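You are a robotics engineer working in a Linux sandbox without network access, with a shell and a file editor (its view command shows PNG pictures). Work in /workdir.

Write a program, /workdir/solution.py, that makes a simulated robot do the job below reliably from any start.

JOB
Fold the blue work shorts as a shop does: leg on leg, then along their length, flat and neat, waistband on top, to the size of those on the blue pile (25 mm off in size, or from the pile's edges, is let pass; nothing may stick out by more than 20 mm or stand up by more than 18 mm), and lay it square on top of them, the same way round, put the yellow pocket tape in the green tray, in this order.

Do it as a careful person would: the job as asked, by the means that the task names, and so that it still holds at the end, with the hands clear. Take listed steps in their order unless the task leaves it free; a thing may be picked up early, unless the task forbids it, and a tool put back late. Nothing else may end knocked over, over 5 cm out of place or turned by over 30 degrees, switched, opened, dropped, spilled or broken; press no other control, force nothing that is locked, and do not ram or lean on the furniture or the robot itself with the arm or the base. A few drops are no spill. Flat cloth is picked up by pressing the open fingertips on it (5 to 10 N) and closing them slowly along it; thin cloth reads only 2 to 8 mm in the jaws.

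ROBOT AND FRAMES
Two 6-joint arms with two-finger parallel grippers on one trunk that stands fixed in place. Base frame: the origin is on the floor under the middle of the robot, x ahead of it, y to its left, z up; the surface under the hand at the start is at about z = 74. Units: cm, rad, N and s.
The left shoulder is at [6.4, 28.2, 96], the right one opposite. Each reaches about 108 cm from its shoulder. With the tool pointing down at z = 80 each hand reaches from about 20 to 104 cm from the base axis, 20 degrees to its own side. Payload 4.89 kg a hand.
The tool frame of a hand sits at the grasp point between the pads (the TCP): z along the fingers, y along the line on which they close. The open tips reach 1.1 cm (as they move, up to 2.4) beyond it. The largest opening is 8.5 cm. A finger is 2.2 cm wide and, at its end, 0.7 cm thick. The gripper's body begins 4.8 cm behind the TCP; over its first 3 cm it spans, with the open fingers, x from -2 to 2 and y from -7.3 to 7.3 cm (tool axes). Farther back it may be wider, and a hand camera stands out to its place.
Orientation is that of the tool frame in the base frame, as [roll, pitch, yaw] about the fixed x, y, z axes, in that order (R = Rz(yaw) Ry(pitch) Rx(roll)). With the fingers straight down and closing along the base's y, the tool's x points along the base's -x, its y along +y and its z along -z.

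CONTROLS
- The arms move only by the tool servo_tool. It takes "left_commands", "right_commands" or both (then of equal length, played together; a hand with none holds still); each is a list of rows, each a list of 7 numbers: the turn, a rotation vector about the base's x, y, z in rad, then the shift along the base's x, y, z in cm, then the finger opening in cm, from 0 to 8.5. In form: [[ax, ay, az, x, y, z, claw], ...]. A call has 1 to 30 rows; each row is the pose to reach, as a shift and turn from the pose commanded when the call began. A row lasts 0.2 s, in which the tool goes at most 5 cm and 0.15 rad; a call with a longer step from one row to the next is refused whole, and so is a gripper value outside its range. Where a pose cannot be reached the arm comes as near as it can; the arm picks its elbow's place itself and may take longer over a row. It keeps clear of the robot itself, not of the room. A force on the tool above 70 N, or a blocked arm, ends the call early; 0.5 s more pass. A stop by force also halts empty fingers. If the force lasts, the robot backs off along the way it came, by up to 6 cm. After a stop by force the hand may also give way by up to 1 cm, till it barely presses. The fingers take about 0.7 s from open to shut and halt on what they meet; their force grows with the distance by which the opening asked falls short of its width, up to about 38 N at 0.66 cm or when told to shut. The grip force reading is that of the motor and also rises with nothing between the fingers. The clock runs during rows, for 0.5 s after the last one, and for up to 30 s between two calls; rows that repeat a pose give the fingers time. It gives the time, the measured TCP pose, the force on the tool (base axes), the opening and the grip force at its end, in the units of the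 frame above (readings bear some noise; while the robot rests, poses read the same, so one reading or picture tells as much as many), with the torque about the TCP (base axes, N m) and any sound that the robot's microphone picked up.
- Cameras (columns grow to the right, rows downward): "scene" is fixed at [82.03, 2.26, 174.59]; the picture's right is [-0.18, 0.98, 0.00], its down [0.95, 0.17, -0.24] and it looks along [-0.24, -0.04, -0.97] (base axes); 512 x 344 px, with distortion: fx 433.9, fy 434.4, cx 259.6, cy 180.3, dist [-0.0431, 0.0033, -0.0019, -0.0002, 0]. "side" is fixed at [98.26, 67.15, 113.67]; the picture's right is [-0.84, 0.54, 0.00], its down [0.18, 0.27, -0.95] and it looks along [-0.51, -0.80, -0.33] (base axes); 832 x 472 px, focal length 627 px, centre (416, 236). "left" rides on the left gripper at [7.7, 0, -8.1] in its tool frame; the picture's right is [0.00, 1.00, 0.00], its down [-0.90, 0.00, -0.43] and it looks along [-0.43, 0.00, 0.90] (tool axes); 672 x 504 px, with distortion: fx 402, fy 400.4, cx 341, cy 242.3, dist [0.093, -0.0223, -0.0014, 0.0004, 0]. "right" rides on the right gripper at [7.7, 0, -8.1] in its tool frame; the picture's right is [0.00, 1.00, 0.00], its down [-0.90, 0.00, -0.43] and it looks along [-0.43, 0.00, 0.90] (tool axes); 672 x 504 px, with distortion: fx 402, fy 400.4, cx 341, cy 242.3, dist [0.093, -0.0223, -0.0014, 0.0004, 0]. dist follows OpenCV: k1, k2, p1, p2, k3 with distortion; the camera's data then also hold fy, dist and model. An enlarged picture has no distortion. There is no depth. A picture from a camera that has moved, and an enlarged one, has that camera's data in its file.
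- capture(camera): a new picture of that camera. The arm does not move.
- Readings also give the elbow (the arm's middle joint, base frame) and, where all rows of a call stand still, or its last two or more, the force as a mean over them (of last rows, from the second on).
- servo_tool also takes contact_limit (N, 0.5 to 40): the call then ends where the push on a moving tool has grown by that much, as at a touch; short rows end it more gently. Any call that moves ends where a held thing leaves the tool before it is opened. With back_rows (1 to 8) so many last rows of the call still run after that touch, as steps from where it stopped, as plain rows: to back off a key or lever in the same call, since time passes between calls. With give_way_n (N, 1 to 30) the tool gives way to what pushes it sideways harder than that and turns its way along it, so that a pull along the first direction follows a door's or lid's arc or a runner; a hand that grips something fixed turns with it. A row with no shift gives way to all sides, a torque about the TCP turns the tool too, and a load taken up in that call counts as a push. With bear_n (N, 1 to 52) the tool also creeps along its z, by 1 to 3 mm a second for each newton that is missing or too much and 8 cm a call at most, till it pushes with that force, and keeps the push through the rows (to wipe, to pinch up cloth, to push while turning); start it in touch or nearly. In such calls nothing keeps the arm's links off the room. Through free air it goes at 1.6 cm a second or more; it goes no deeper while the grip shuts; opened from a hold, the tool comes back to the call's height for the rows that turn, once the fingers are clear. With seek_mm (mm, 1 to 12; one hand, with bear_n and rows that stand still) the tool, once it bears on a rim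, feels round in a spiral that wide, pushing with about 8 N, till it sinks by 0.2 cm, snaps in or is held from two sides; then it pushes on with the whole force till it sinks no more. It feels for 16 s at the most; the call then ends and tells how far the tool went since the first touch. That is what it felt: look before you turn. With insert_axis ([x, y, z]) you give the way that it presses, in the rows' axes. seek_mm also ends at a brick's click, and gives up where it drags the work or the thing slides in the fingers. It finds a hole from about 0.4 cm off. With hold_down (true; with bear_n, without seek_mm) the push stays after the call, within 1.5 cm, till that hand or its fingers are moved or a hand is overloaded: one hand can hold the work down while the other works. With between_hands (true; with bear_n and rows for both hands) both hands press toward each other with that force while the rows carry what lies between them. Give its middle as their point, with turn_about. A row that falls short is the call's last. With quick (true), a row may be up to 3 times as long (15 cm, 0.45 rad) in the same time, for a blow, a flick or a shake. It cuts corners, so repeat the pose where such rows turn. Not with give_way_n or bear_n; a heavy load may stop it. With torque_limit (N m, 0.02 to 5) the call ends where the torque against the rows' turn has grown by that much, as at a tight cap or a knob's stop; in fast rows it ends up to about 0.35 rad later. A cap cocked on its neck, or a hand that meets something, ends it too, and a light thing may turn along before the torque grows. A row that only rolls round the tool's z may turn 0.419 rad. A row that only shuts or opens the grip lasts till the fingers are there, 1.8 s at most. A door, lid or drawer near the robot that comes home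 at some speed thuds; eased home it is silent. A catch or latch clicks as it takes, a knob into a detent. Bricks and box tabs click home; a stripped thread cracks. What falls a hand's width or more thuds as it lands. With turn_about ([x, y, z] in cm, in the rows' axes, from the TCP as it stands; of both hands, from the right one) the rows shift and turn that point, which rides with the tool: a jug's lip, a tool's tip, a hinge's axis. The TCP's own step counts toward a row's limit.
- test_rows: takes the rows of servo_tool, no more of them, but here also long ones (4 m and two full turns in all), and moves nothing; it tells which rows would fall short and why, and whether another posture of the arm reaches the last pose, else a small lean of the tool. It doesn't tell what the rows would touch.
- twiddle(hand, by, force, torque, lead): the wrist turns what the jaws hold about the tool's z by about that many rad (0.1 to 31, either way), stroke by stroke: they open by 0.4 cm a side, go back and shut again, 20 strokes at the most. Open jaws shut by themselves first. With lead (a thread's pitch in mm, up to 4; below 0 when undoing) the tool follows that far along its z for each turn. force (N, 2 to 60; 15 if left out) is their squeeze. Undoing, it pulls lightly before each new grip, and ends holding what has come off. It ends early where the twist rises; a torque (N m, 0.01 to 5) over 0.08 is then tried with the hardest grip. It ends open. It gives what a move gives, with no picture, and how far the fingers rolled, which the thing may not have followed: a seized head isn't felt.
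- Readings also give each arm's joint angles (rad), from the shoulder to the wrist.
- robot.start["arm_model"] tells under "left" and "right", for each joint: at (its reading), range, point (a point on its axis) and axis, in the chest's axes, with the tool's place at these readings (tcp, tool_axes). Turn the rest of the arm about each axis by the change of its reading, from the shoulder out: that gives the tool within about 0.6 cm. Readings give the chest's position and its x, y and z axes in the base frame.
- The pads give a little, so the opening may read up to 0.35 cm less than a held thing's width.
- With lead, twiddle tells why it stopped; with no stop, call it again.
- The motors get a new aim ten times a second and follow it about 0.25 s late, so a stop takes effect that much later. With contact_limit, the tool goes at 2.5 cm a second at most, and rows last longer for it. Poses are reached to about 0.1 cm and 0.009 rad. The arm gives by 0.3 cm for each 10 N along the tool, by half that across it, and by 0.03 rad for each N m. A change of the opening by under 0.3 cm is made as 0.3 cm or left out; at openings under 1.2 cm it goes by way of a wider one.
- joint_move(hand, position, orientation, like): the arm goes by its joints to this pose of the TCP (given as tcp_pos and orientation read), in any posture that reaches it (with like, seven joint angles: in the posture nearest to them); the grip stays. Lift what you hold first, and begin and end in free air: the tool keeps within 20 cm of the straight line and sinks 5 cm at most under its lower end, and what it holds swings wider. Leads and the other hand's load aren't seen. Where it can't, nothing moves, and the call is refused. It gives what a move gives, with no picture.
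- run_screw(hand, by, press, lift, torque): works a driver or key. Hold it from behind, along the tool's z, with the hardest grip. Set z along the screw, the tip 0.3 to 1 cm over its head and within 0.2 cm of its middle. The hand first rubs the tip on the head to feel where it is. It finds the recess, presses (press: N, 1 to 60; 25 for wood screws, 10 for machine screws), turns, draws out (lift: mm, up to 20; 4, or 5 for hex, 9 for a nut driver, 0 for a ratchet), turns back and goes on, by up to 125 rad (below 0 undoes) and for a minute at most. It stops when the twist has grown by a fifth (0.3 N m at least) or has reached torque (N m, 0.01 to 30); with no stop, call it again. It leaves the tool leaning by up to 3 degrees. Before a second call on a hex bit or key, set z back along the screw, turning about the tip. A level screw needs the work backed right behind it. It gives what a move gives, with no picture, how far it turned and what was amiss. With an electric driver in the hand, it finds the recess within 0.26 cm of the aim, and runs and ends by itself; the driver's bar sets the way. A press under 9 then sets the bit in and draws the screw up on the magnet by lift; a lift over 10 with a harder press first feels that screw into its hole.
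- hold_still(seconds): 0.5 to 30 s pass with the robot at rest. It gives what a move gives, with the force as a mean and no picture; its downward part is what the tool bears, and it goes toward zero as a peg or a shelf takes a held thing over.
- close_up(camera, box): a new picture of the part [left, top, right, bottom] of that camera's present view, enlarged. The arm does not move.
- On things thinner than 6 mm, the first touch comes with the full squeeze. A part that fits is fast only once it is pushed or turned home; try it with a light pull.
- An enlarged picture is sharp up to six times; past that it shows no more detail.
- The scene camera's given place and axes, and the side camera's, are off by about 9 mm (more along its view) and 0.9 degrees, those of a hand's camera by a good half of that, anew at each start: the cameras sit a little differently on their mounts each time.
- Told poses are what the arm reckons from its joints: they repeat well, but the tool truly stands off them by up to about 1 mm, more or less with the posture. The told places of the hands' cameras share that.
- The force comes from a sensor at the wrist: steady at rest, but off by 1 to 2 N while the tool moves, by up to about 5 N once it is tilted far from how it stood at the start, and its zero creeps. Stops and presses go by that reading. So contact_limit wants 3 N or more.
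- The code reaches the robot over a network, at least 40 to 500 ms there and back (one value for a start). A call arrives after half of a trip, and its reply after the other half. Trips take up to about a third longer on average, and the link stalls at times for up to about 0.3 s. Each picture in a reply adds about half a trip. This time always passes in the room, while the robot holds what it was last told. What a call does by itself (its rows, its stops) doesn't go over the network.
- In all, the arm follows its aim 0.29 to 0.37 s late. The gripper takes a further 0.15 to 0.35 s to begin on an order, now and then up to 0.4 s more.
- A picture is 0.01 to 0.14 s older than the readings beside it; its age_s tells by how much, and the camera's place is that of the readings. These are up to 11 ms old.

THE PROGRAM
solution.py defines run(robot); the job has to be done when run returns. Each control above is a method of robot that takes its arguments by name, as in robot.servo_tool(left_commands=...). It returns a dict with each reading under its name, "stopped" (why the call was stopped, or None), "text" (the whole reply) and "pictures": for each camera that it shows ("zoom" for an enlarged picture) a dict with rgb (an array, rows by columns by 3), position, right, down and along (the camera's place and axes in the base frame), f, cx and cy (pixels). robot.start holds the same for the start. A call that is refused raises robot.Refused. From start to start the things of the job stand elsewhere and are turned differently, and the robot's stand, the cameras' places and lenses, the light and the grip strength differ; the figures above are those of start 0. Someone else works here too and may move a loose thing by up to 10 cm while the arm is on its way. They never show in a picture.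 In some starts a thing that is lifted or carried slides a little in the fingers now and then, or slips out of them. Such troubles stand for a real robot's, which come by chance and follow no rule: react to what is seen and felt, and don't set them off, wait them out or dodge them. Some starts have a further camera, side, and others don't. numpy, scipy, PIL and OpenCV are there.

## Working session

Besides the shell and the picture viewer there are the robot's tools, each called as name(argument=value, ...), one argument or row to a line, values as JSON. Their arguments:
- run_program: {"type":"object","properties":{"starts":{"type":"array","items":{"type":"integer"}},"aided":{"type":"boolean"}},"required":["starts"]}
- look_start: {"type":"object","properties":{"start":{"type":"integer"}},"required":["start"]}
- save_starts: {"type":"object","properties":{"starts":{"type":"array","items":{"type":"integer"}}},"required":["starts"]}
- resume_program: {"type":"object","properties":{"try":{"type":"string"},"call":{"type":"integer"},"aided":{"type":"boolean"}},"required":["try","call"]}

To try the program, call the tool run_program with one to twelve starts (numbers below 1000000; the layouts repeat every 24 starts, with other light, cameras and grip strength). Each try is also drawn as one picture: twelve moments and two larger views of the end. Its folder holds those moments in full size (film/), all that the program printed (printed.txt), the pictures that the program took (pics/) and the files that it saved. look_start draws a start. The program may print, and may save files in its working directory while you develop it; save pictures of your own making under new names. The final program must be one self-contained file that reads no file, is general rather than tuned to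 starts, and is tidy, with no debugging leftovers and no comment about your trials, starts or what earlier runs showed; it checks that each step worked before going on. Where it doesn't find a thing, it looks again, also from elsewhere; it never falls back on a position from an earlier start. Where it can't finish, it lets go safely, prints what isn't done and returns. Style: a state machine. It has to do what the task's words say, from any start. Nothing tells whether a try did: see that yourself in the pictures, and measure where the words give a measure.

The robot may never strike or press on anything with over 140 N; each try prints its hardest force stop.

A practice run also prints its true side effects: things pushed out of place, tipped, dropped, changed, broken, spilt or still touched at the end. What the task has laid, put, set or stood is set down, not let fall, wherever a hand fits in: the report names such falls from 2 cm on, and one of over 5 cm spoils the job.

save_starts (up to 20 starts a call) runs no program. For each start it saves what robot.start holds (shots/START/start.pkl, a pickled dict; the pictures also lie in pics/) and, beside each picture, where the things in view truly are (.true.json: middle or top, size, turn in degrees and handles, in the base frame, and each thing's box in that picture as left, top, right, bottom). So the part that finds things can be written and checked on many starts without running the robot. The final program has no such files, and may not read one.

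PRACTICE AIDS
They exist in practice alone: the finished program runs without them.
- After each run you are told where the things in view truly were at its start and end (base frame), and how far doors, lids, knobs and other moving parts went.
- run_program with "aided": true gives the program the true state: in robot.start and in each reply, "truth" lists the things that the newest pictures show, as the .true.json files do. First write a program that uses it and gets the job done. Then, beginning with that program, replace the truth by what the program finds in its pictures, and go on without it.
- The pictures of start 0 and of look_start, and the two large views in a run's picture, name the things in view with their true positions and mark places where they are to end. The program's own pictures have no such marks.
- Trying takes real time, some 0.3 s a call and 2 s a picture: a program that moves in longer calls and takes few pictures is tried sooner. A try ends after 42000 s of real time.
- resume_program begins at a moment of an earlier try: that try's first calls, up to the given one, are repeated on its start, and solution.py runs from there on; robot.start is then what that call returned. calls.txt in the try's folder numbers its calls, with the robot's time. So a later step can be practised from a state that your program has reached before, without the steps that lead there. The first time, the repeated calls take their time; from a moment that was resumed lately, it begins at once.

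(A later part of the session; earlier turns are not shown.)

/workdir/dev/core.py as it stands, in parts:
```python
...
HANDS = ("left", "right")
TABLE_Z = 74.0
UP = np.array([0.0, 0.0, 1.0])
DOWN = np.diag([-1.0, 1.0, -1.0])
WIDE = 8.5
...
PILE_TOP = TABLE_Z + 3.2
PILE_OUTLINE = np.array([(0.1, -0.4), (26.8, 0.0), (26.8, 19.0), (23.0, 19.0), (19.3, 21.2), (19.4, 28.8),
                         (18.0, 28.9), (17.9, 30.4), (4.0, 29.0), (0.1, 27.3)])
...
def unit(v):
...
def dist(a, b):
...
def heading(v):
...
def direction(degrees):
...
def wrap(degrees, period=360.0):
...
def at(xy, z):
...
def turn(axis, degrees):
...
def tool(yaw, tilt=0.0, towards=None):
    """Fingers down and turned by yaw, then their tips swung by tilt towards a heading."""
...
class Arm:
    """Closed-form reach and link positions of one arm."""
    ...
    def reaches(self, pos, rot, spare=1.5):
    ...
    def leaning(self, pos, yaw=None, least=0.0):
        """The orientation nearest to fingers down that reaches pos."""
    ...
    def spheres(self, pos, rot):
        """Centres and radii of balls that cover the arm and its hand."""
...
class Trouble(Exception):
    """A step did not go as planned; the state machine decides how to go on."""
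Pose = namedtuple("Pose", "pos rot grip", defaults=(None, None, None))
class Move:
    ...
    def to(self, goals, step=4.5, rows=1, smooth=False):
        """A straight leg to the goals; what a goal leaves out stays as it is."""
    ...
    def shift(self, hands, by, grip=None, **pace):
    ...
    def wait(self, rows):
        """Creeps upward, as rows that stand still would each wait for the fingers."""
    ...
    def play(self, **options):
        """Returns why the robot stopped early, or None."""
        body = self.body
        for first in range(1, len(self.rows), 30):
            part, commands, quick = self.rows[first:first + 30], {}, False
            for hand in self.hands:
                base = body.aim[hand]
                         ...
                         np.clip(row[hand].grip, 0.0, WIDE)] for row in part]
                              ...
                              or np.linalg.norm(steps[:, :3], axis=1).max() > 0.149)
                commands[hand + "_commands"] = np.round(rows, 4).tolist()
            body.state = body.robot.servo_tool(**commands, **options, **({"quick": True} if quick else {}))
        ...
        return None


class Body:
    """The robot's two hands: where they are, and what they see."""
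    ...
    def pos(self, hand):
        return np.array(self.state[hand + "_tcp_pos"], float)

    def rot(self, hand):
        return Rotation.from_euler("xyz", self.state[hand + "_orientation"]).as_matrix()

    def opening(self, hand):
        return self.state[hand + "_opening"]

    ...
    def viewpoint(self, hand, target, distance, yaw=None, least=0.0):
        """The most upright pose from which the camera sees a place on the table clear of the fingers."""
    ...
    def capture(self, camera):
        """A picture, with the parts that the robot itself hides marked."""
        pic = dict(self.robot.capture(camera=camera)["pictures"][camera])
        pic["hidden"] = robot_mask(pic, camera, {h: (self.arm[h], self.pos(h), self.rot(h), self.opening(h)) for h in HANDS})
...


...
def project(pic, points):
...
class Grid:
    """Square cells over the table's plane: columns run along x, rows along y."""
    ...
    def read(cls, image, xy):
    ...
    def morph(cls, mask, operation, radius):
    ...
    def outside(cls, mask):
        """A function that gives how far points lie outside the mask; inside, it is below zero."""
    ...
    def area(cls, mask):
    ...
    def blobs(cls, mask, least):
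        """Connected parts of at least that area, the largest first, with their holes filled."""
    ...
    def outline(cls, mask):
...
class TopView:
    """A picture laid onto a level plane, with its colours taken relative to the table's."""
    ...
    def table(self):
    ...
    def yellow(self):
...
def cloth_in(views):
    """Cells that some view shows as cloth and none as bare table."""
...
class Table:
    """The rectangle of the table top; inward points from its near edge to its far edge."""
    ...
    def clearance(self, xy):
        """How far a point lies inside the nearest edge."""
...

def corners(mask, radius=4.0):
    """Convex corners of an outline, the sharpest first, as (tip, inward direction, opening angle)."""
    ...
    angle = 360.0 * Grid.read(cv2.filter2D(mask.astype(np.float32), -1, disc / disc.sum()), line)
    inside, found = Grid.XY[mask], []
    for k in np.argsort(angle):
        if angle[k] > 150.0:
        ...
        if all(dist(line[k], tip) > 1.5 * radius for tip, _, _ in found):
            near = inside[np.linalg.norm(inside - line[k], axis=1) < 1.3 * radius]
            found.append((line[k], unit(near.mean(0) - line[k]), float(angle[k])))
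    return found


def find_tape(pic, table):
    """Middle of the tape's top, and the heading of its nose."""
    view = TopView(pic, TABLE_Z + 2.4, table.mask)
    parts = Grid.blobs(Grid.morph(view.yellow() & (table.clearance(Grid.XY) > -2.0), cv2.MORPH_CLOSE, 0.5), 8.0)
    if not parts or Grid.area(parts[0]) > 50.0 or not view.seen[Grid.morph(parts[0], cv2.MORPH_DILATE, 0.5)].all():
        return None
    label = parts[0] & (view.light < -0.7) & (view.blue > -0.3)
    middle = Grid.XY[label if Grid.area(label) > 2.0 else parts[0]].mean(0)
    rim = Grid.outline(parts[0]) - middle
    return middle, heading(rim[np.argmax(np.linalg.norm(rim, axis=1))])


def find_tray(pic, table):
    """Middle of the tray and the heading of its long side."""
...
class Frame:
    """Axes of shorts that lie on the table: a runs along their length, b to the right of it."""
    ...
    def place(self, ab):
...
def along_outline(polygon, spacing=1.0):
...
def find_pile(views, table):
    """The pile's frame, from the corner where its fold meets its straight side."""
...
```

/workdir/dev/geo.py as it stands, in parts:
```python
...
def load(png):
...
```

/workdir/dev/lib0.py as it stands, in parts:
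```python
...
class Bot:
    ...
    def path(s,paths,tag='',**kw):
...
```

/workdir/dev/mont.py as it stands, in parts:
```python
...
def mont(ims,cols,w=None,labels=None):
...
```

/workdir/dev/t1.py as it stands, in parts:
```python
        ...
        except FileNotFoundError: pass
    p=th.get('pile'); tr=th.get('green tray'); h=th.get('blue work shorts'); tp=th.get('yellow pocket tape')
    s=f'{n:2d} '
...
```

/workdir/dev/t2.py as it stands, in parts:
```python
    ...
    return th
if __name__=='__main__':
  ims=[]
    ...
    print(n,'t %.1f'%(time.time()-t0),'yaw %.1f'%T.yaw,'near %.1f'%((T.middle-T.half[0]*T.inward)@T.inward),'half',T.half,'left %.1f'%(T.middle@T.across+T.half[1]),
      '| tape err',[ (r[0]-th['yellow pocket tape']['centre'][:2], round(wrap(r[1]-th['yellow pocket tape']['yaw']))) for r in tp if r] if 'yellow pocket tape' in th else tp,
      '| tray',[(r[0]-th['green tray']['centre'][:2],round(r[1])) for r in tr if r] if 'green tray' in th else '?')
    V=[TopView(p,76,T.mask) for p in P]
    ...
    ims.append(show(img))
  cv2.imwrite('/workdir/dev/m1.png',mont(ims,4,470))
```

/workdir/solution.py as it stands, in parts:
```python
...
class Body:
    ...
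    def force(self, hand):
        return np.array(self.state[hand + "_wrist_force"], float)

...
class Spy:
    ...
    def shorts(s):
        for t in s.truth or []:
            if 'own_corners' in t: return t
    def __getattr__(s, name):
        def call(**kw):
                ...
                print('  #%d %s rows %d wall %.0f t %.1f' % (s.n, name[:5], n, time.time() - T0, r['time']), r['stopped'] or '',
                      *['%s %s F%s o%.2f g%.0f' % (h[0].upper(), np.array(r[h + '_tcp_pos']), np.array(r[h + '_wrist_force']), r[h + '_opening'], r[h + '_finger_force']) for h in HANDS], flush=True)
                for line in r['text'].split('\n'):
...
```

```bash
cd /workdir/dev; cat > skills.py <<'EOF'


# ---------------------------------------------------------------- skills

class Worker:
    """What the robot knows of the table, and the handling steps that the job is made of."""

    REACH = 99.0
    CLEAR_Z = TABLE_Z + 14.0
    PINCH_OPENING = 4.5
    TAPE_Z = TABLE_Z + 2.5

    def __init__(self, robot):
        self.body = Body(robot)
        self.arm = self.body.arm
        self.table = self.pile = self.tray = self.tape = self.shorts = None
        self.twist = {}

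    # -- moving about

    def above(self, hand, pose, height):
        """The pose raised, and drawn in as far as the reach asks."""
        pos = pose.pos + height * UP
        inward = at(unit((self.arm[hand].base - pos)[:2]), 0.0)
        for _ in range(12):
            if not self.arm[hand].reaches(pos, pose.rot):
                pos = pos + inward
        return pose._replace(pos=pos)

    def travel(self, goals, move=None):
        move = move or self.body.move()
        low = {h: self.above(h, move.end(h), self.CLEAR_Z - move.end(h).pos[2]) for h in goals
               if move.end(h).pos[2] < self.CLEAR_Z - 2.0}
        return (move.to(low, step=6.0) if low else move).to(goals, step=10.0)

    def aside(self, hand):
        return Pose(np.array([44.0, 46.0 * self.arm[hand].side, 116.0]), DOWN, WIDE)

    def held_at(self, hand, pos, yaw, least=0.0):
        """The pose of a hand that holds cloth, turned with it as far as the wrist allows."""
        azimuth = self.arm[hand].azimuth(pos)
        rot = self.arm[hand].leaning(pos, azimuth + np.clip(wrap(yaw + self.twist[hand] - azimuth), -125.0, 125.0), least)
        return None if rot is None else Pose(pos, rot)

    def run_move(self, move, **options):
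        stopped = move.play(**options)
        if stopped:
            raise Trouble(stopped)

    # -- looking

    def look(self, goals, move=None):
        self.run_move(self.travel(goals, move).wait(1))
        return [self.body.capture(hand) for hand in goals]

    def look_over(self, centre, move=None, distance=62.0):
        return self.look({h: self.body.viewpoint(h, centre + (0.0, 15.0 * self.arm[h].side), distance, 0.0) for h in HANDS}, move)

    def views(self, pics, height):
        return [TopView(pic, TABLE_Z + height, self.table.mask) for pic in pics]

    def find_shorts(self, pics):
        pile = Grid.morph(Grid.fill(self.pile.place(PILE_OUTLINE)), cv2.MORPH_DILATE, 2.0)
        cloth = cloth_in(self.views(pics, 0.7)) & (self.table.clearance(Grid.XY) > -0.5) & ~pile
        parts = Grid.blobs(Grid.morph(Grid.morph(cloth, cv2.MORPH_CLOSE, 0.5), cv2.MORPH_OPEN, 0.5), 100.0)
        if not parts:
            raise Trouble("the shorts are not in view")
        self.shorts = parts[0]
        return self.shorts

    def things(self, tape=True):
        """Where the pile, the tray and the tape lie."""
        tray = Frame(*self.tray).place([(-7.0, -4.3), (7.0, -4.3), (7.0, 4.3), (-7.0, 4.3)])
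        mask = Grid.fill(self.pile.place(PILE_OUTLINE)) | Grid.fill(tray)
        return mask | (np.linalg.norm(Grid.XY - self.tape, axis=2) < 3.5) if tape else mask

    def survey_table(self):
        pics = []
        for x, z, tilt in ((46.0, 128.0, -12.0), (58.0, 134.0, 18.0)):
            pics += self.look({h: Pose(np.array([x, 27.0 * self.arm[h].side, z]), tool(0.0, tilt), WIDE) for h in HANDS})
        self.table = self.table or Table([TopView(pic) for pic in pics])
        self.pile = find_pile(self.views(pics, 2.6), self.table)
        self.tray = next(filter(None, (find_tray(pic, self.table) for pic in pics[::-1])), None)
        self.tape = next((t for t in (find_tape(pic, self.table) for pic in pics) if t is not None), None)
        return pics

    # -- the tape

    def tape_pose(self, hand, xy, yaw, z):
        pos = at(xy, z)
        azimuth = self.arm[hand].azimuth(pos)
        yaw = azimuth + wrap(yaw - azimuth, 180.0)
        return next((Pose(pos, rot) for rot in (tool(yaw, tilt) for tilt in range(0, 31, 5)) if self.arm[hand].reaches(pos, rot)), None)

    def take_tape(self, hand, yaw):
        pic, = self.look({hand: self.body.viewpoint(hand, self.tape, 32.0)})
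        found = find_tape(pic, self.table)
        if found is None:
            raise Trouble("the tape is not where it was")
        self.tape = found
        pose = self.tape_pose(hand, self.tape, yaw, self.TAPE_Z)
        self.run_move(self.travel({hand: self.above(hand, pose, 9.0)}).to({hand: self.above(hand, pose, 3.0)}, step=3.0))
        self.run_move(self.body.move().to({hand: pose}, step=1.0), contact_limit=10.0)
        self.run_move(self.body.move().to({hand: Pose(grip=3.8)}))
        if not 4.2 < self.body.opening(hand) < 6.6:
            raise Trouble("the tape is not in the fingers")

    def parking_place(self):
        """Free table within both hands' reach, as far to the pile's side as can be."""
        places = Grid.XY[::2, ::2].reshape(-1, 2)
        fit = (self.table.clearance(places) > 5.0) & (Grid.outside(self.things(tape=False))(places) > 7.0)
        fit &= Grid.outside(self.shorts)(places) > 8.0
        for hand in HANDS:
            fit &= np.linalg.norm(places - self.arm[hand].base[:2], axis=1) < 89.0
        fit &= (places - self.tray[0]) @ self.table.across > 0.0
        if not fit.any():
            raise Trouble("there is no place to put the tape aside")
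        return places[fit][np.argmin(places[fit] @ (self.table.across + 0.5 * self.table.inward))]

    def carry_tape(self, hand, target, yaw):
        """Carries the tape low along the near edge, rising only over what is in the way."""
        start = self.body.pos(hand)[:2]
        bend = start + ((target - start) @ self.table.inward) * self.table.inward
        bend = bend + 0.25 * (target - bend)
        bend = bend if self.table.clearance(bend) > 4.0 else (start + target) / 2
        route = np.vstack([np.linspace(p, q, int(dist(p, q) / 4.0) + 2)[1:] for p, q in ((start, bend), (bend, target))])
        near = Grid.outside(self.things(tape=False) | self.shorts)(route)
        move = self.body.move().shift([hand], 1.4 * UP)
        for xy, room in zip(route, near):
            move.to({hand: self.tape_pose(hand, xy, yaw, self.TAPE_Z + np.clip(8.5 - room, 1.4, 11.0))}, step=6.0)
        return move

    # -- cloth

    def pinch_pose(self, hand, xy, yaw, slack=45, height=0.0):
        """Open fingertips pressed on the cloth at xy, closing across the heading yaw or nearly so."""
        arm, options = self.arm[hand], []
        azimuth = arm.azimuth(xy)
        for change in range(-slack, slack + 1, 15):
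            turned = azimuth + wrap(yaw + change - azimuth, 180.0)
            for tilt in range(0, 36, 5):
                sin, cos = np.sin(np.radians(tilt)), np.cos(np.radians(tilt))
                pose = Pose(at(xy - 1.1 * sin * direction(turned), TABLE_Z + height + 0.3 + 2.06 * cos + 0.9 * sin),
                            tool(turned, tilt), self.PINCH_OPENING)
                if arm.reaches(pose.pos, pose.rot):
                    options.append((tilt + 0.4 * abs(change), turned, pose))
                    break
        return min(options, key=lambda option: option[0]) if options else None

    def pinch(self, poses, move=None, lift=7.0):
        """Pinches the cloth up; tells whether every hand got some."""
        move = self.travel({h: self.above(h, p, 11.0) for h, p in poses.items()}, move)
        move.to({h: self.above(h, p, 2.5) for h, p in poses.items()}, step=4.3).to(poses, rows=2).to(poses)
        move.shift(poses, 0.2 * UP, grip=0.0, rows=4).shift(poses, 0.2 * UP, rows=4)
        move.to({h: self.above(h, p._replace(grip=0.0), lift) for h, p in poses.items()}, step=2.5)
        self.run_move(move)
        return all(self.holds(hand) for hand in poses)

    def holds(self, hand):
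        return self.body.aim[hand].grip == 0.0 and self.body.opening(hand) > 0.09

    def let_go(self, move, hands):
        return move.shift(hands, 0.1 * UP, grip=5.5, rows=2).shift(hands, 0.15 * UP, rows=3)

    def plan_lay(self, span, width, depth):
        """The frame, at the middle of the held edge, in which cloth of that size is best laid out."""
        mids = Grid.XY[::8, ::8].reshape(-1, 2)
        mids = mids[(self.table.clearance(mids) > 3.0) & (mids[:, 0] < self.REACH)]
        harm = (self.table.clearance(Grid.XY) < 1.0) + 3.0 * Grid.morph(self.things(), cv2.MORPH_DILATE, 3.0)
        shape = np.array([(u * depth, v * (span + u * (width - span))) for u in np.linspace(0, 1, 7) for v in np.linspace(-0.55, 0.55, 11)])
        best = (np.inf,)
        for yaw in self.table.yaw + np.arange(-45.0, 76.0, 15.0):
            frame = Frame((0.0, 0.0), yaw)
            cost = 150.0 * Grid.read(harm, mids[:, None] + frame.place(shape)).mean(1) + 0.05 * abs(yaw)
            cost += 0.3 * np.maximum(44.0 - mids[:, 0], 0.0) + 0.05 * np.abs(mids[:, 1])
            for hand in HANDS:
                end = mids - self.arm[hand].side * span / 2 * frame.b
                cost += 3.0 * np.maximum(3.5 - self.table.clearance(end), 0.0)
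                cost += 0.6 * np.maximum(np.linalg.norm(end + (depth + 3.0) * frame.a - self.arm[hand].base[:2], axis=1) - self.REACH, 0.0)
                cost += 3.0 * np.maximum(np.linalg.norm(end - self.arm[hand].base[:2], axis=1) - self.REACH + 6.0, 0.0)
            best = min(best, (cost.min(), yaw, *mids[np.argmin(cost)]))
        return Frame(best[2:], best[1])

    def pair(self, frame, ahead, span, height, least=0.0):
        """Both hands on a line across the frame, or None where one cannot reach."""
        poses = {h: self.held_at(h, at(frame.place((ahead, -self.arm[h].side * span / 2)), TABLE_Z + height), frame.yaw, least)
                 for h in HANDS}
        return poses if all(poses.values()) else None

    def span(self):
        return dist(self.body.pos("left"), self.body.pos("right"))

    def farthest(self, frame, span, height, most):
        return next((ahead for ahead in np.arange(most, -20.0, -1.0) if self.pair(frame, ahead + 2.0, span, height)), 0.0)

    def stretch(self, frame, span, most, height):
        """Hangs the cloth between the hands and draws it taut; returns the span."""
        ahead = self.farthest(frame, most, height, height + 2.0) - 22.0
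        wide = self.pair(frame, ahead, most, height, 25.0)
        narrow = {h: Pose(p.pos + self.arm[h].side * (most - span) / 2 * at(frame.b, 0.0), p.rot) for h, p in wide.items()}
        self.run_move(self.body.move().to(narrow, step=6.0))
        self.body.move().to(wide, step=1.0).play(contact_limit=4.0)
        if not all(self.holds(hand) for hand in HANDS):
            raise Trouble("the cloth slipped out")
        return self.span()

    def lay(self, frame, span, height):
        """Swings the hanging cloth out and draws it back onto the table."""
        move = self.body.move().to(self.pair(frame, self.farthest(frame, span, height, height + 2.0), span, height, 25.0), step=7.5)
        return move.to(self.pair(frame, 3.0, span, 5.5), step=5.5).to(self.pair(frame, 0.0, span, 3.1), rows=2)
EOF
python3 - <<'EOF'
s=open('core.py').read()
a=s.index("def find_tape(");b=s.index("def find_tray")
s=s[:a]+'''def find_tape(pic, table):
    """The middle of the tape, if all of it is in the picture."""
    view = TopView(pic, TABLE_Z + 2.6, table.mask)
    parts = Grid.blobs(Grid.morph(view.yellow() & (table.clearance(Grid.XY) > -2.0), cv2.MORPH_CLOSE, 0.5), 8.0)
    if not parts or Grid.area(parts[0]) > 50.0 or not view.seen[Grid.morph(parts[0], cv2.MORPH_DILATE, 0.5)].all():
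        return None
    label = parts[0] & (view.light < -0.7) & (view.blue > -0.3)
    return Grid.XY[label if Grid.area(label) > 2.0 else parts[0]].mean(0)


'''+s[b:]
s=s.replace('''    inside, found = Grid.XY[mask], []
    for k in np.argsort(angle):''','''    found = []
    for k in np.argsort(angle):''').replace('''            near = inside[np.linalg.norm(inside - line[k], axis=1) < 1.3 * radius]
            found.append((line[k], unit(near.mean(0) - line[k]), float(angle[k])))''','''            found.append((line[k], inward_at(mask, line[k]), float(angle[k])))''').replace('''def corners(mask''','''def inward_at(mask, point, radius=5.0):
    inside = Grid.XY[mask]
    return unit(inside[np.linalg.norm(inside - point, axis=1) < radius].mean(0) - point)


def corners(mask''')
open('core.py','w').write(s)
EOF
cat > dbg.py <<'EOF'

import time, pickle, traceback
np.set_printoptions(precision=1, suppress=True, linewidth=220)
T0 = time.time()
LOG = open('log.txt', 'w')
def log(*a): print(*a, file=LOG, flush=True)
def r1(v): return np.round(np.array(v, float), 1).tolist()
class Spy:
    """dev only: logs every call"""
    def __init__(s, robot):
        s.r = robot; s.start = robot.start; s.Refused = robot.Refused; s.n = 0; s.last = robot.start; s.truth = robot.start.get('truth'); s.tag = ''; s.known = None
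    def shorts(s):
        for t in s.truth or []:
            if 'own_corners' in t: s.known = t
        return s.known
    def __getattr__(s, name):
        def call(**kw):
            r = getattr(s.r, name)(**kw); s.n += 1
            s.truth = r.get('truth', s.truth)
            if name == 'capture':
                p = dict(r['pictures'][kw['camera']]); l = s.last
                p['state'] = {k: v for k, v in l.items() if k.startswith(('left_', 'right_'))}; p['truth'] = s.truth; p['camera'] = kw['camera']; p['tag'] = s.tag
                p['rgb'] = cv2.imencode('.png', p['rgb'])[1]
                pickle.dump(p, open('cap%03d.pkl' % s.n, 'wb'))
                log('  #%d capture %s %s' % (s.n, kw['camera'], s.tag))
            elif 'left_tcp_pos' in r:
                s.last = r
                n = len(kw.get('left_commands', kw.get('right_commands', [])))
                log('  #%d rows %d wall %.0f t %.1f' % (s.n, n, time.time() - T0, r['time']), (r['stopped'] or '')[:70],
                    *['%s %s F%s o%.2f' % (h[0].upper(), np.array(r[h + '_tcp_pos']), np.array(r[h + '_wrist_force']), r[h + '_opening']) for h in HANDS if h + '_commands' in kw])
                for line in r['text'].split('\n'):
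                    if any(w in line for w in ('out of reach', 'short by', 'sound', 'heard', 'slip', 'left the')): log('     !', line[:220])
                t = s.shorts()
                if t: log('       own', t['own_corners'], 'neck', t['neck'], 'top', t['top_z'], 'open', t['lies_open'])
            return r
        return call
EOF
cat > e4.py <<'EOF'

VARIANTS = {76.5: ('near', 'far', 'bis', 'one'), 74.2: ('near', 'W', 'line', 'one'), 74.3: ('left', 'far', 'bis', 'one'),
            78.3: ('near', 'W', 'bis', 'two'), 81.3: ('left', 'far', 'line', 'two'), 75.6: ('near', 'H', 'cross', 'one')}
def gaze(eye, target):
    sight = unit(target - eye); y = unit(np.cross(UP, sight)); z = turn(y, 15.5) @ sight
    rot = np.column_stack([np.cross(y, z), y, z]); return Pose(eye - rot @ Body.CAMERA, rot, WIDE)
class E(Worker):
    def tag(s, t): s.spy.tag = t; log('==', t)
    def snap(s, *cams):
        for c in cams:
            try: s.body.capture(c)
            except s.spy.Refused: pass
    def own(s): return np.array(s.spy.shorts()['own_corners'], float)
    def near_corner(s, mask, p):
        cs = [c for c in corners(mask) if dist(c[0], p[:2]) < 7.5]
        if cs: return min(cs, key=lambda c: dist(c[0], p[:2]) + 0.05 * c[2])[:2]
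        line = Grid.outline(mask); q = line[np.argmin(np.linalg.norm(line - p[:2], axis=1))]
        log('no corner near', p, 'outline at', q)
        return (q, inward_at(mask, q)) if dist(q, p[:2]) < 5 else (p[:2], unit(Grid.XY[mask].mean(0) - p[:2]))
    def go(s):
        b = s.body; k = s.spy.shorts()['centre'][0]
        first, tail, wgrip, fold = VARIANTS.get(round(k, 1), getattr(s.spy.r, 'variant', None) or VARIANTS[76.5]); log(first, tail, wgrip, fold); print(first, tail, wgrip, fold)
        s.tag('survey'); s.find_shorts(s.survey_table()); log('pile', s.pile.origin, s.pile.yaw, 'tray', s.tray, 'tape', s.tape)
        s.tag('tape'); spot = s.parking_place(); yaw = s.table.yaw; log('spot', spot)
        s.take_tape('left', yaw)
        m = s.carry_tape('left', spot, yaw).to({'left': s.tape_pose('left', spot, yaw, s.TAPE_Z + 0.05)}, rows=2).wait(1)
        m.shift(['left'], 0.1 * UP, grip=7.0).wait(3); s.tape = spot
        s.tag('heap'); s.travel({'left': b.viewpoint('left', Grid.XY[s.shorts].mean(0), 50.0), 'right': s.aside('right')}, m); s.run_move(m.wait(1))
        mask = s.find_shorts([b.capture('left')]); cs = corners(mask, 5.0); log(cs)
        tip, inw, _ = min(cs, key=lambda c: c[2] + (3 * c[0] @ s.table.inward if first == 'near' else -3 * c[0] @ s.table.across))
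        _, yaw, pose = s.pinch_pose('left', tip + 3.0 * inw, heading(inw))
        s.tag('pinch1'); log(tip, inw, 'ok', s.pinch({'left': pose}))
        F = s.plan_lay(56.0, 48.0, 38.0); log('lay2', F.origin, F.yaw)
        s.twist['left'] = yaw - F.yaw
        m = b.move().to({'left': s.held_at('left', at(pose.pos, 110.0), F.yaw)}, step=6.0)
        m.to({'left': s.held_at('left', at(F.place((16.0, 22.0)), TABLE_Z + 64.0), F.yaw)}, step=6.0).wait(2)
        s.twist['left'] = 0.0
        s.tag('tail'); end = F.place((16.0, -25.0))
        m.to({'left': s.held_at('left', at(end, TABLE_Z + 27.0), F.yaw)}, step=5.0)
        pic, = s.look({'right': b.viewpoint('right', F.place((16.0, 10.0)), 48.0)}, m); s.snap('side')
        mask = s.find_shorts([pic]); line = Grid.outline(mask); line = line[(line - end) @ F.b > 8.0]
        tip = line[np.argmax(np.linalg.norm(line - end, axis=1))]; inw = inward_at(mask, tip); own = s.own(); log('far tip', tip)
        if tail != 'far':
            cand = own[2:] if tail == 'W' else own[:2]; c = cand[np.argmax((cand[:, :2] - end) @ F.b)]
            if c[2] < 80: tip, inw = s.near_corner(mask, c)
        _, yaw, pose = s.pinch_pose('right', tip + 3.0 * inw, heading(inw)); s.twist['right'] = yaw - F.yaw
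        s.tag('pinch2'); log(tip, inw, 'ok', s.pinch({'right': pose}))
        s.tag('stretch2'); span = s.stretch(F, s.span(), 68.0, 42.0); log('span', span); s.snap('side')
        s.tag('lay2'); m = s.let_go(s.lay(F, span - 1.5, 42.0), HANDS)
        mask = s.find_shorts(s.look_over(F.place((19.0, 0.0)), m)); s.snap('side'); own = s.own()
        cs = [s.near_corner(mask, p) for p in own[2:]]; log('W', cs); options = []
        for pair in (cs, cs[::-1]):
            trail = heading(pair[0][0] - pair[1][0]) - 90.0
            got = {h: s.pinch_pose(h, c[0] + (3.0 if wgrip == 'bis' else 3.8) * c[1], {'bis': heading(c[1]), 'line': trail, 'cross': trail + 90}[wgrip], 30) for h, c in zip(HANDS, pair)}
            if all(got.values()):
                gap = b.gap({h: g[2] for h, g in got.items()}); log('option', trail, gap)
                options.append((sum(g[0] for g in got.values()) + 10 * max(6 - gap, 0) + 0.3 * abs(wrap(trail)), trail, got))
        _, trail, got = min(options, key=lambda o: o[0])
        s.twist = {h: wrap(g[1] - trail) for h, g in got.items()}
        s.tag('pinchW'); log('ok', s.pinch({h: g[2] for h, g in got.items()}), s.twist)
        F = s.plan_lay(34.0, 60.0, 50.0); log('lay3', F.origin, F.yaw)
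        s.tag('stretchW'); span = s.stretch(F, min(s.span(), 26.0), 48.0, 55.0); log('span', span); s.snap('side'); span -= 1.0
        if fold == 'one':
            s.tag('lay3'); m = s.let_go(s.lay(F, span, 55.0), ['right'])
            s.look({'right': b.viewpoint('right', F.place((24.0, 5.0)), 64.0, 0.0)}, m); s.snap('scene', 'side')
            s.tag('double'); m = b.move().to({'right': s.aside('right')}, step=12.0)
            for u in np.linspace(0, 1, 11)[1:]:
                m.to({'left': s.held_at('left', at(F.place((0.0, span * (u - 0.5))), TABLE_Z + 3.1 + 0.6 * u + 11.0 * np.sin(np.pi * u) ** 0.8), F.yaw)}, step=7.0)
            m = s.let_go(m.wait(1), ['left']); centre = F.place((20.0, 6.0))
        else:
            near = (s.table.middle - s.table.half[0] * s.table.inward)[0]; xc = max(near + 24.0, 74.0); yw = s.pile.origin[1] + 12.0
            line = lambda y, h: {k: s.held_at(k, np.array([xc + s.arm[k].side * span / 2, y, TABLE_Z + h]), -90.0) for k in HANDS}
            s.twist = {h: t + 30 * 0 for h, t in s.twist.items()}
            ys = next(y for y in np.arange(yw + 56, yw, -1.0) if all(line(y + 2, 55.0).values()))
            s.tag('lay3x'); log('xc', xc, 'yw', yw, 'ys', ys)
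            m = b.move().to(line(ys - 22, 55.0), step=5.0, smooth=True).wait(3).to(line(ys, 55.0), step=7.5).to(line(yw + 3, 5.5), step=5.5).to(line(yw, 3.1), rows=2)
            mask = s.find_shorts(s.look({'left': b.viewpoint('left', np.array([xc, yw + 28]), 64.0, 0.0)}, s.let_go(m, ['left']))); s.snap('scene', 'side')
            own = s.own(); hn, hf = sorted(own[:2], key=lambda p: p[0]); tip, inw = s.near_corner(mask, hn); g = tip + 3.5 * inw
            g[0] = max(g[0], near + 3.0)
            _, yaw, pose = s.pinch_pose('left', g, 90.0, 30); s.twist['left'] = yaw
            s.tag('pinchH'); log(tip, 'ok', s.pinch({'left': pose}, lift=3.0))
            s.tag('double'); m = b.move(); p0 = {h: b.pos(h)[:2] for h in HANDS}
            p1 = {'right': np.array([xc + span / 2, yw]), 'left': hf[:2] + (g - hn[:2]) * (-1, 1)}
            for u in np.linspace(0, 1, 15)[1:]:
                m.to({h: s.held_at(h, at(p0[h] + u * (p1[h] - p0[h]), TABLE_Z + 3.7 + 0.33 * dist(p0[h], p1[h]) * np.sin(np.pi * u) ** 0.8), -90.0 if h == 'right' else 0.0) for h in HANDS}, step=7.0)
            m = s.let_go(m.wait(1), HANDS); centre = np.array([xc + 8, yw + 22])
        mask = s.find_shorts(s.look_over(centre, m)); s.snap('side'); own = s.own(); neck = np.array(s.spy.shorts()['neck'])[:2]
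        D = Frame(neck, heading(own[2:, :2].mean(0) - neck) + 90.0); probe = np.arange(6.0, -12.0, -0.25)
        edge = probe[np.argmin(Grid.read(mask, D.place([(a, 10.5) for a in probe])))]; log('doubled', D.origin, D.yaw, 'edge', edge)
        _, yaw, pose = s.pinch_pose('right', D.place((edge + 3.2, 10.5)), D.yaw + 90.0, 0, 0.2); s.twist['right'] = wrap(yaw - D.yaw)
        s.tag('pinchD'); log('ok', s.pinch({'right': pose}, s.travel({'left': s.aside('left')})), s.twist)
        G = Frame(F.place((0.0, 4.0)), F.yaw); one = lambda fr, a, bb, z, least=0.0: s.held_at('right', at(fr.place((a, bb)), z), fr.yaw, least)
        s.tag('hang'); m = b.move().to({'right': s.held_at('right', at(D.place((16.0, 10.5)), 108.0), D.yaw)}, step=5.0)
        m.to({'right': one(G, 26.0, 0.0, TABLE_Z + 60.0, 30.0), 'left': gaze(np.array([42.0, 44.0, 128.0]), at(G.place((26.0, 0.0)), 104.0))}, step=4.5, smooth=True).wait(4)
        s.run_move(m); s.snap('left', 'side'); L = b.pos('right')[2] - s.own()[:2, 2].mean() + 5.0; L = float(np.clip(L, 44, 56)); log('L', L)
        s.tag('trial'); far = next(a for a in np.arange(L, 0, -1.0) if one(G, a + 2, 0.0, TABLE_Z + L + 3))
        m = b.move().to({'right': one(G, far, 0.0, TABLE_Z + L + 3, 30.0)}, step=4.5, smooth=True).to({'right': one(G, -2.0, 0.0, TABLE_Z + 5.0)}, step=4.5)
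        s.look({'left': b.viewpoint('left', G.place((24.0, 0.0)), 62.0, 0.0)}, m); s.snap('side')
        s.tag('topile'); P = s.pile; B = 10.8
        m = b.move().to({'right': one(G, 30.0, 0.0, PILE_TOP + L + 4, 30.0), 'left': gaze(np.array([50.0, 25.0, 126.0]), at(P.place((12.0, B)), 92.0))}, step=5.0)
        far = next(a for a in np.arange(27.0, 0, -1.0) if one(P, a + 1, B, PILE_TOP + L + 3)); log('far', far)
        m.to({'right': one(P, far, B, PILE_TOP + L + 3, 30.0)}, step=4.0, smooth=True).wait(3); s.run_move(m); s.snap('left', 'side')
        s.tag('legs'); s.run_move(b.move().to({'right': one(P, -4.0, B, PILE_TOP + L - 26.0)}, step=3.0)); s.snap('left', 'side', 'scene')
        s.tag('fold'); last = one(P, 24.0, B, PILE_TOP + 4.2)
        m = b.move().to({'right': one(P, 13.0, B, PILE_TOP + 17.0)}, step=3.0).to({'right': last}, step=3.0).wait(1)
        m.shift(['right'], 0.5 * UP, grip=3.5, rows=2).wait(3)
        s.look({'right': b.viewpoint('right', P.place((14.0, 15.0)), 48.0)}, m); s.snap('left', 'side', 'scene')
        print('end', s.spy.shorts(), 'pile', P.origin, P.yaw)
def run(robot):
    spy = Spy(robot); e = E(spy); e.spy = spy
    try: e.go()
    except Exception: log(traceback.format_exc()); print(traceback.format_exc()[-600:]); e.snap('scene', 'side', 'left', 'right')
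EOF
cat > mock.py <<'EOF'
"""kinematic robot + crude one-layer cloth, to catch bugs offline"""
import sys,os,pickle,json,importlib.util,copy
sys.path.insert(0,'/workdir/dev')
import numpy as np, cv2
from scipy.spatial import Delaunay
from scipy.spatial.transform import Rotation
import core as C
from t2 import truth as shot_truth
HALF=[(0,18.8),(4,19),(27,27.2),(46.5,30),(52,6),(29,0)]
PILES={0:(84.8,-33.2,6.5),1:(87.7,-42.8,-9.5),2:(94.4,-22.3,16.4),4:(86,-24,0),14:(92,-23,-10),16:(86,-39,5),18:(85,-24,-5),20:(90,-25,5)}
class Refused(Exception): pass
class Cloth:
    def __init__(s,centre,rng):
        poly=np.array(HALF+[(a,-b) for a,b in HALF[-2::-1]],np.float32)
        rim=C.along_outline(poly,3.6); g=np.array([(a,b) for a in np.arange(3,54,3.5) for b in np.arange(-31.5,32,3.5) if cv2.pointPolygonTest(poly,(float(a),float(b)),True)>2])
        s.uv=np.vstack([rim,g]); T=Delaunay(s.uv).simplices
        s.T=np.array([t for t in T if cv2.pointPolygonTest(poly,tuple(map(float,s.uv[t].mean(0))),True)>0.2])
        E=np.unique(np.sort(np.vstack([s.T[:,[0,1]],s.T[:,[1,2]],s.T[:,[0,2]]]),1),axis=0); s.E=E
        n=len(s.uv); s.L=np.linalg.norm(s.uv[E[:,0]]-s.uv[E[:,1]],axis=1)
        from scipy.sparse import coo_matrix, csgraph
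        d=np.linalg.norm(s.uv[:,None]-s.uv,axis=2); mid=(s.uv[:,None]+s.uv)/2
        ok=(d<11)&~((mid[...,0]>29)&(s.uv[:,None,1]*s.uv[None,:,1]<0)); s.geo=csgraph.shortest_path(np.where(ok,d,0))
        s.B=np.argwhere(np.triu(ok&(d>5.5)&(d<7.6))); s.LB=d[s.B[:,0],s.B[:,1]]
        mk=lambda E:coo_matrix((np.r_[np.ones(len(E)),-np.ones(len(E))],(np.r_[E[:,0],E[:,1]],np.r_[np.arange(len(E)),np.arange(len(E))])),(n,len(E))).tocsr()
        s.M=mk(E); s.MB=mk(s.B); s.MT=s.M.T.tocsr(); s.MBT=s.MB.T.tocsr()
        s.own=[np.argmin(np.linalg.norm(s.uv-p,axis=1)) for p in ((46.5,30),(46.5,-30),(0,-18.8),(0,18.8),(0,0))]
        x=s.uv.copy(); z=np.zeros(n)
        for nrm,off in (((0.35,-0.94),16),((-0.9,-0.43),-16),((0.1,1.0),21),((1,-0.2),44)):
            nrm=C.unit(nrm); dd=x@nrm-off; x=x-2*np.maximum(dd,0)[:,None]*nrm
        x=(x-(x.min(0)+x.max(0))/2)@C.turn(C.UP,180+rng.uniform(-30,30))[:2,:2].T+centre
        s.x=np.c_[x,np.full(n,74.3)]; s.v=np.zeros((n,3)); s.pins={}; s.awake=0
    def step(s,floor,pins,dt=0.0125):
        s.v[:,2]-=981*dt; s.v*=0.985; p=s.x+s.v*dt; fl=floor(s.x); touch=(p[:,2]<fl)&(s.x[:,2]>fl-4)
        p[touch,:2]=s.x[touch,:2]
        for it in range(8):
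            d=s.MT@p; l=np.sqrt((d*d).sum(1))+1e-9; p-=s.M@(d*(0.27*(l-s.L)/l)[:,None])
            if it%4==0: d=s.MBT@p; l=np.sqrt((d*d).sum(1))+1e-9; p-=s.MB@(d*(0.006*(l-s.LB)/l)[:,None])
            for i,q in pins:
                p[i]=q; 
                if it%4==3:
                    d=p-q; l=np.sqrt((d*d).sum(1))+1e-9; p-=d*(np.maximum(l-s.geo[i],0)/l)[:,None]
            p[touch,2]=np.maximum(p[touch,2],fl[touch])
        d=p[touch,:2]-s.x[touch,:2]; l=np.linalg.norm(d,axis=1,keepdims=True)+1e-9; p[touch,:2]=s.x[touch,:2]+d*np.maximum(l-0.06,0)/l
        s.v=(p-s.x)/dt; s.v[touch]*=0.3; s.x=p
class Mock:
    Refused=Refused
    def __init__(s,n,variant=None,slips=()):
        s.variant=variant; s.start=st=pickle.load(open(f'/workdir/shots/{n}/start.pkl','rb')); th=shot_truth(n); s.t=0; s.slips=list(slips); s.calls=0
        tr=th.get('green tray',{'centre':[42.1,-15.2],'yaw':-135}); s.tray=C.Frame(tr['centre'][:2],tr['yaw']+90)
        p=th.get('pile'); c=(*p['centre'][:2],p['yaw']+90) if p else PILES[n]; s.pile=C.Frame(C.Frame(c[:2],c[2]).place(-C.PILE_SIZE/2),c[2])
        s.tape=np.array(th['yellow pocket tape']['centre']); s.cloth=Cloth(np.array(th['blue work shorts']['centre'][:2]),np.random.default_rng(n))
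        s.table=s.tray.place([(-8.5,24.5),(53,24.5),(53,-85.5),(-8.5,-85.5)])
        s.floor=np.where(C.Grid.fill(s.pile.place(C.PILE_OUTLINE)),77.5,np.where(C.Grid.fill(s.table),74.3,0.0))
        s.arm={h:C.Arm(st,h) for h in C.HANDS}; s.P={h:np.array(st[h+'_tcp_pos']) for h in C.HANDS}
        s.R={h:Rotation.from_euler('xyz',st[h+'_orientation']).as_matrix() for h in C.HANDS}; s.G={h:8.5 for h in C.HANDS}; s.held={}; s.cam=copy.deepcopy(st['pictures']); s.warn=[]
        st['truth']=s.truth(); s.film=[]
    def truth(s):
        x=s.cloth.x; o=np.round(x[s.cloth.own],1).tolist()
        return [dict(name='blue work shorts',centre=[0,0,0],own_corners=o[:4],neck=o[4],top_z=round(x[:,2].max(),1),lies_open=0)]
    def reply(s,stopped=None):
        r=dict(time=s.t,stopped=stopped,text='',truth=s.truth(),pictures={})
        for h in C.HANDS:
            k=s.held.get(h); r.update({h+'_tcp_pos':s.P[h].tolist(),h+'_orientation':Rotation.from_matrix(s.R[h]).as_euler('xyz').tolist(),h+'_wrist_force':[0,0,0],h+'_finger_force':0,
               h+'_opening':s.G[h] if k is None else 4.8 if k=='tape' else 0.48*k[1]})
        return r
    def hold_still(s,seconds): s.t+=seconds+0.5; return s.reply()
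    def servo_tool(s,quick=False,contact_limit=None,**kw):
        s.calls+=1; rows={h:np.array(kw[h+'_commands']) for h in C.HANDS if h+'_commands' in kw}; base={h:(s.P[h].copy(),s.R[h].copy()) for h in rows}; n=len(next(iter(rows.values()))); s.t+=1.1
        for r in rows.values():
            d=np.diff(np.vstack([np.zeros(7),r]),axis=0); k=3 if quick else 1
            if len(r)!=n or n>30 or np.linalg.norm(d[:,3:6],axis=1).max()>5*k or np.linalg.norm(d[:,:3],axis=1).max()>0.15*k+0.01 or r[:,6].min()<0 or r[:,6].max()>8.5 or np.isnan(r).any(): raise Refused(str(d))
        for i in range(n):
            old={h:s.P[h]+1.8*s.R[h][:,2] for h in C.HANDS}; dt=0.2
            for h,r in rows.items():
                p=base[h][0]+r[i,3:6]; R=Rotation.from_rotvec(r[i,:3]).as_matrix()@base[h][1]
                if contact_limit: dt=max(dt,C.dist(p,s.P[h])/2.5)
                if not s.arm[h].reaches(p,R,0.0): s.warn.append(f'call {s.calls} row {i} {h} unreachable {p.round(0)}')
                low=min((p+R@q)[2] for q in ([0,7.3,-4.8],[0,-7.3,-4.8],[10,0,-8.1]))
                if low<75: s.warn.append(f'call {s.calls} row {i} {h} body low {low:.1f}')
                s.P[h],s.R[h],s.G[h]=p,R,r[i,6]; tip=p+1.8*R[:,2]
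                if h in s.held and s.G[h]>(5.2 if s.held[h]=='tape' else 1.5):
                    if s.held[h]=='tape': s.tape[2]=75.4
                    del s.held[h]
                elif h not in s.held and s.G[h]<4.6 and C.dist(s.tape[:2],p[:2])<1.5 and p[2]<78: s.held[h]='tape'
                elif h not in s.held and s.G[h]<0.1:
                    d=np.linalg.norm(s.cloth.x-tip,axis=1); idx=[]
                    for j in np.argsort(d):
                        if d[j]<2.8 and all(s.cloth.geo[j,q]>9 for q in idx): idx.append(j)
                    if idx: s.held[h]=(idx,len(idx))
                if s.held.get(h)=='tape': s.tape=p-[0,0,1.1]
            a,b=(s.arm[h].spheres(s.P[h],s.R[h]) for h in C.HANDS); gap=(np.linalg.norm(a[:,None,:3]-b[:,:3],axis=2)-a[:,None,3]-b[:,3]).min()
            if gap<0: s.warn.append(f'call {s.calls} row {i} gap {gap:.1f}')
            hc=[h for h in s.held if s.held[h]!='tape']; s.cloth.awake=6 if hc else s.cloth.awake-1; s.t+=dt
            if s.cloth.awake>0:
                for u in np.arange(1,17)/16:
                    s.cloth.step(lambda x:C.Grid.read(s.floor,x[:,:2]),[(j,old[h]+u*(s.P[h]+1.8*s.R[h][:,2]-old[h])) for h in hc for j in s.held[h][0]])
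            if s.slips and s.t>s.slips[0] and s.held:
                s.slips.pop(0); h=list(s.held)[-1]
                if s.held.pop(h)=='tape': s.tape[2]=75.4
                for _ in range(80): s.cloth.step(lambda x:C.Grid.read(s.floor,x[:,:2]),[(j,s.P[k]) for k in s.held if s.held[k]!='tape' for j in s.held[k][0]])
                return s.reply('a held thing left the tool')
            if len(hc)==2:
                over=C.dist(s.P['left'],s.P['right'])-min(s.cloth.geo[a,b] for a in s.held['left'][0] for b in s.held['right'][0])
                if contact_limit and over>-1: return s.reply('the force on the tool changed by as much as was asked')
                if over>2.5: s.warn.append(f'call {s.calls} row {i} overstretch {over:.1f}')
        return s.reply()
    def capture(s,camera):
        if camera not in s.cam: raise Refused('no such camera')
        s.calls+=1; s.t+=0.35; p=dict(s.cam[camera])
        if camera in C.HANDS:
            R=s.R[camera]; p.update(position=s.P[camera]+R@[7.7,0,-8.1],right=R@[0,1,0],down=R@C.unit([-.9,0,-.43]),along=R@C.unit([-.43,0,.9]))
        im=np.zeros_like(p['rgb'])+np.uint8([95,95,100])
        def fill(pts,col):
            px,d=C.project(p,pts)
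            if d.min()>3 and np.abs(px).max()<1500: cv2.fillPoly(im,[np.int32(px*8)],col,shift=3)
        flat=lambda q,z:np.c_[q,np.full(len(q),z)]
        for a in np.arange(-8.5,53,6.15):
            for b in np.arange(-85.5,24,5.5): fill(flat(s.tray.place([(a,b),(a+6.15,b),(a+6.15,b+5.5),(a,b+5.5)]),74),(205,192,180))
        fill(flat(s.pile.place(C.along_outline(C.PILE_OUTLINE,3)),76.8),(70,76,92)); fill(flat(s.tray.place([(-4.2,-7),(4.2,-7),(4.2,7),(-4.2,7)]),76),(30,110,45))
        ring=np.array([C.direction(a) for a in range(0,360,30)]); fill(flat(s.tape[:2]+2.5*ring,s.tape[2]+1.2),(215,160,20)); fill(flat(s.tape[:2]+1.3*ring,s.tape[2]+1.2),(35,35,38))
        for t in s.cloth.T[np.argsort(s.cloth.x[s.cloth.T,2].mean(1))]: fill(s.cloth.x[t],(70,76,92) if s.cloth.uv[t,0].mean()>3.2 else (62,68,82))
        p['rgb']=im; r=s.reply(); r['pictures']={camera:p}
        if camera in C.HANDS: s.film.append(im[::-1,::-1,::-1])
        return r
if __name__=='__main__':
    from mont import mont
    for n in map(int,sys.argv[1].split(',')):
        d=f'/tmp/mock/{n}'; os.makedirs(d,exist_ok=True); os.chdir(d); os.system('rm -f *')
        spec=importlib.util.spec_from_file_location('sol','/workdir/solution.py'); sol=importlib.util.module_from_spec(spec); spec.loader.exec_module(sol)
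        m=Mock(n,tuple(sys.argv[2].split(',')) if len(sys.argv)>2 and sys.argv[2]!='-' else None,[float(x) for x in sys.argv[3].split(',')] if len(sys.argv)>3 else ()); sol.run(m)
        print('start',n,'t %.0f'%m.t,'warnings',len(m.warn),m.warn[::max(1,len(m.warn)//5)][:6])
        if m.film: cv2.imwrite('film.png',mont([np.ascontiguousarray(f) for f in m.film[4:]],5,340))
EOF
cat core.py skills.py dbg.py e4.py > ../solution.py; time python3 mock.py 3 near,far,bis,one; grep -v own /tmp/mock/3/log.txt | cut -c1-170 | head -70
```

```text
near far bis one
end {'name': 'blue work shorts', 'centre': [0, 0, 0], 'own_corners': [[86.7, -32.1, 77.5], [98.4, -27.7, 77.5], [89.3, -31.1, 77.5], [92.1, -31.0, 77.5]], 'neck': [87.4, -26.1, 77.5], 'top_z': np.float64(82.1), 'lies_open': 0} pile [ 72.  -18.7] 0.07537266688481736
start 3 t 125 warnings 6 ['call 29 row 8 right unreachable [ 77.   5. 129.]', 'call 30 row 0 right unreachable [ 77.   4. 129.]', 'call 48 row 5 gap -2.2', 'call 48 row 6 gap -4.4', 'call 48 row 7 gap -4.8', 'call 48 row 8 gap -2.2']
near far bis one
== survey
  #1 rows 5 wall 0 t 2.1  L [ 46.   27.  128.1] F[0 0 0] o8.50 R [ 46.  -27.  128.1] F[0 0 0] o8.50
  #2 capture left survey
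  #3 capture right survey
  #4 rows 3 wall 0 t 4.5  L [ 58.   27.  134.1] F[0 0 0] o8.50 R [ 58.  -27.  134.1] F[0 0 0] o8.50
  #5 capture left survey
  #6 capture right survey
pile [ 72.  -18.7] 0.07537266688481736 tray (array([ 55.5, -36. ]), 90.0) tape [70.3 31.2]
== tape
spot [ 52.5 -21.5]
  #7 rows 6 wall 1 t 7.5  L [75.5 31.4 96.2] F[0 0 0] o8.50
  #8 capture left tape
  #9 rows 4 wall 1 t 9.7  L [70.3 31.1 79.5] F[0 0 0] o8.50
  #10 rows 3 wall 1 t 12.0  L [70.3 31.1 76.5] F[0 0 0] o8.50
  #11 rows 1 wall 1 t 13.3  L [70.3 31.1 76.5] F[0 0 0] o4.80
== heap
  #12 rows 30 wall 1 t 20.4  L [ 68.8   1.2 114. ] F[0 0 0] o8.50 R [ 44. -46. 116.] F[0 0 0] o8.50
  #13 rows 1 wall 1 t 21.7  L [ 68.8   1.2 114.1] F[0 0 0] o8.50 R [ 44.  -46.  116.1] F[0 0 0] o8.50
  #14 capture left heap
[(array([ 87.2, -16. ]), array([-0.7,  0.7]), 98.83990478515625), (array([55.8, -1.5]), array([0.9, 0.4]), 100.51043701171875), (array([69.8, 11.8]), array([-0., -1.]), 1
== pinch1
  #15 rows 19 wall 1 t 27.0  L [58.5 -0.4 83.4] F[0 0 0] o0.96
[55.8 -1.5] [0.9 0.4] ok True
lay2 [57. 14.] 0.0
== tail
  #16 rows 30 wall 1 t 34.1  L [ 73.  39. 101.] F[0 0 0] o0.96 R [ 64.   -6.3 112.8] F[0 0 0] o8.50
  #17 rows 2 wall 1 t 35.6  L [ 73.  39. 101.] F[0 0 0] o0.96 R [ 68.1   1.7 112.2] F[0 0 0] o8.50
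  #18 capture right tail
  #19 capture side tail
far tip [74.2 -9.2]
== pinch2
  #20 rows 19 wall 2 t 41.2  R [75.1 -6.4 83.4] F[0 0 0] o0.48
[74.2 -9.2] [0.3 1. ] ok True
== stretch2
  #21 rows 6 wall 2 t 43.5  L [ 79.   38.4 116. ] F[0 0 0] o0.96 R [ 79.  -10.4 116. ] F[0 0 0] o0.48
  #22 rows 10 wall 2 t 45.8 the force on the tool changed by as much as was asked L [ 79.   41.3 116. ] F[0 0 0] o0.96 R [ 79.  -13.3 116. ] F[0 0 0] o0.48
span 54.5192
  #23 capture side stretch2
== lay2
  #24 rows 28 wall 2 t 52.8  L [ 70.3  29.  126.1] F[0 0 0] o8.50 R [ 67.7  -6.1 125.5] F[0 0 0] o8.50
  #25 capture left lay2
  #26 capture right lay2
  #27 capture side lay2
W [(array([94. , -4.5]), array([-0.7,  0.7])), (array([96.2, 29.5]), array([-0.9, -0.5]))]
option -3.786112035381592 12.662237161637961
== pinchW
  #28 rows 21 wall 2 t 59.2  L [93.6 28.  83.4] F[0 0 0] o0.48 R [91.6 -2.1 83.5] F[0 0 0] o0.48
ok True {'left': np.float64(33.67124621178522), 'right': np.float64(-27.79006503804237)}
lay3 [51. 18.] 0.0
== stretchW
  #29 rows 9 wall 2 t 62.1  L [ 77.  31. 129.] F[0 0 0] o0.48 R [ 77.   5. 129.] F[0 0 0] o0.48
  #30 rows 11 wall 2 t 65.6 the force on the tool changed by as much as was asked L [ 77.  37. 129.] F[0 0 0] o0.48 R [ 77.  -1. 129.] F[0 0 0] o0.48
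span 38.0
  #31 capture side stretchW
== lay3
  #32 rows 30 wall 3 t 73.0  L [51.  36.5 77.1] F[0 0 0] o0.48 R [ 64.    3.8 126.5] F[0 0 0] o8.50
  #33 rows 1 wall 3 t 74.3  L [51.  36.5 77.1] F[0 0 0] o0.48 R [ 64.    3.8 126.5] F[0 0 0] o8.50
  #34 capture right lay3
  #35 capture scene lay3
  #36 capture side lay3
== double
  #37 rows 30 wall 3 t 82.5  L [ 69.   27.2 126.4] F[0 0 0] o8.50 R [ 62.6  -8.1 125.5] F[0 0 0] o8.50
  #38 capture left double
  #39 capture right double
  #40 capture side double
doubled [52.1 15.8] -0.6604408286579826 edge -2.75
== pinchD
  #41 rows 26 wall 3 t 89.8  L [ 44.  46. 116.] F[0 0 0] o8.50 R [52.4  5.3 83.6] F[0 0 0] o1.44
ok True {'left': np.float64(33.67124621178522), 'right': np.float64(90.0)}
real	0m5.581s
user	0m5.312s
sys	0m0.375s
```

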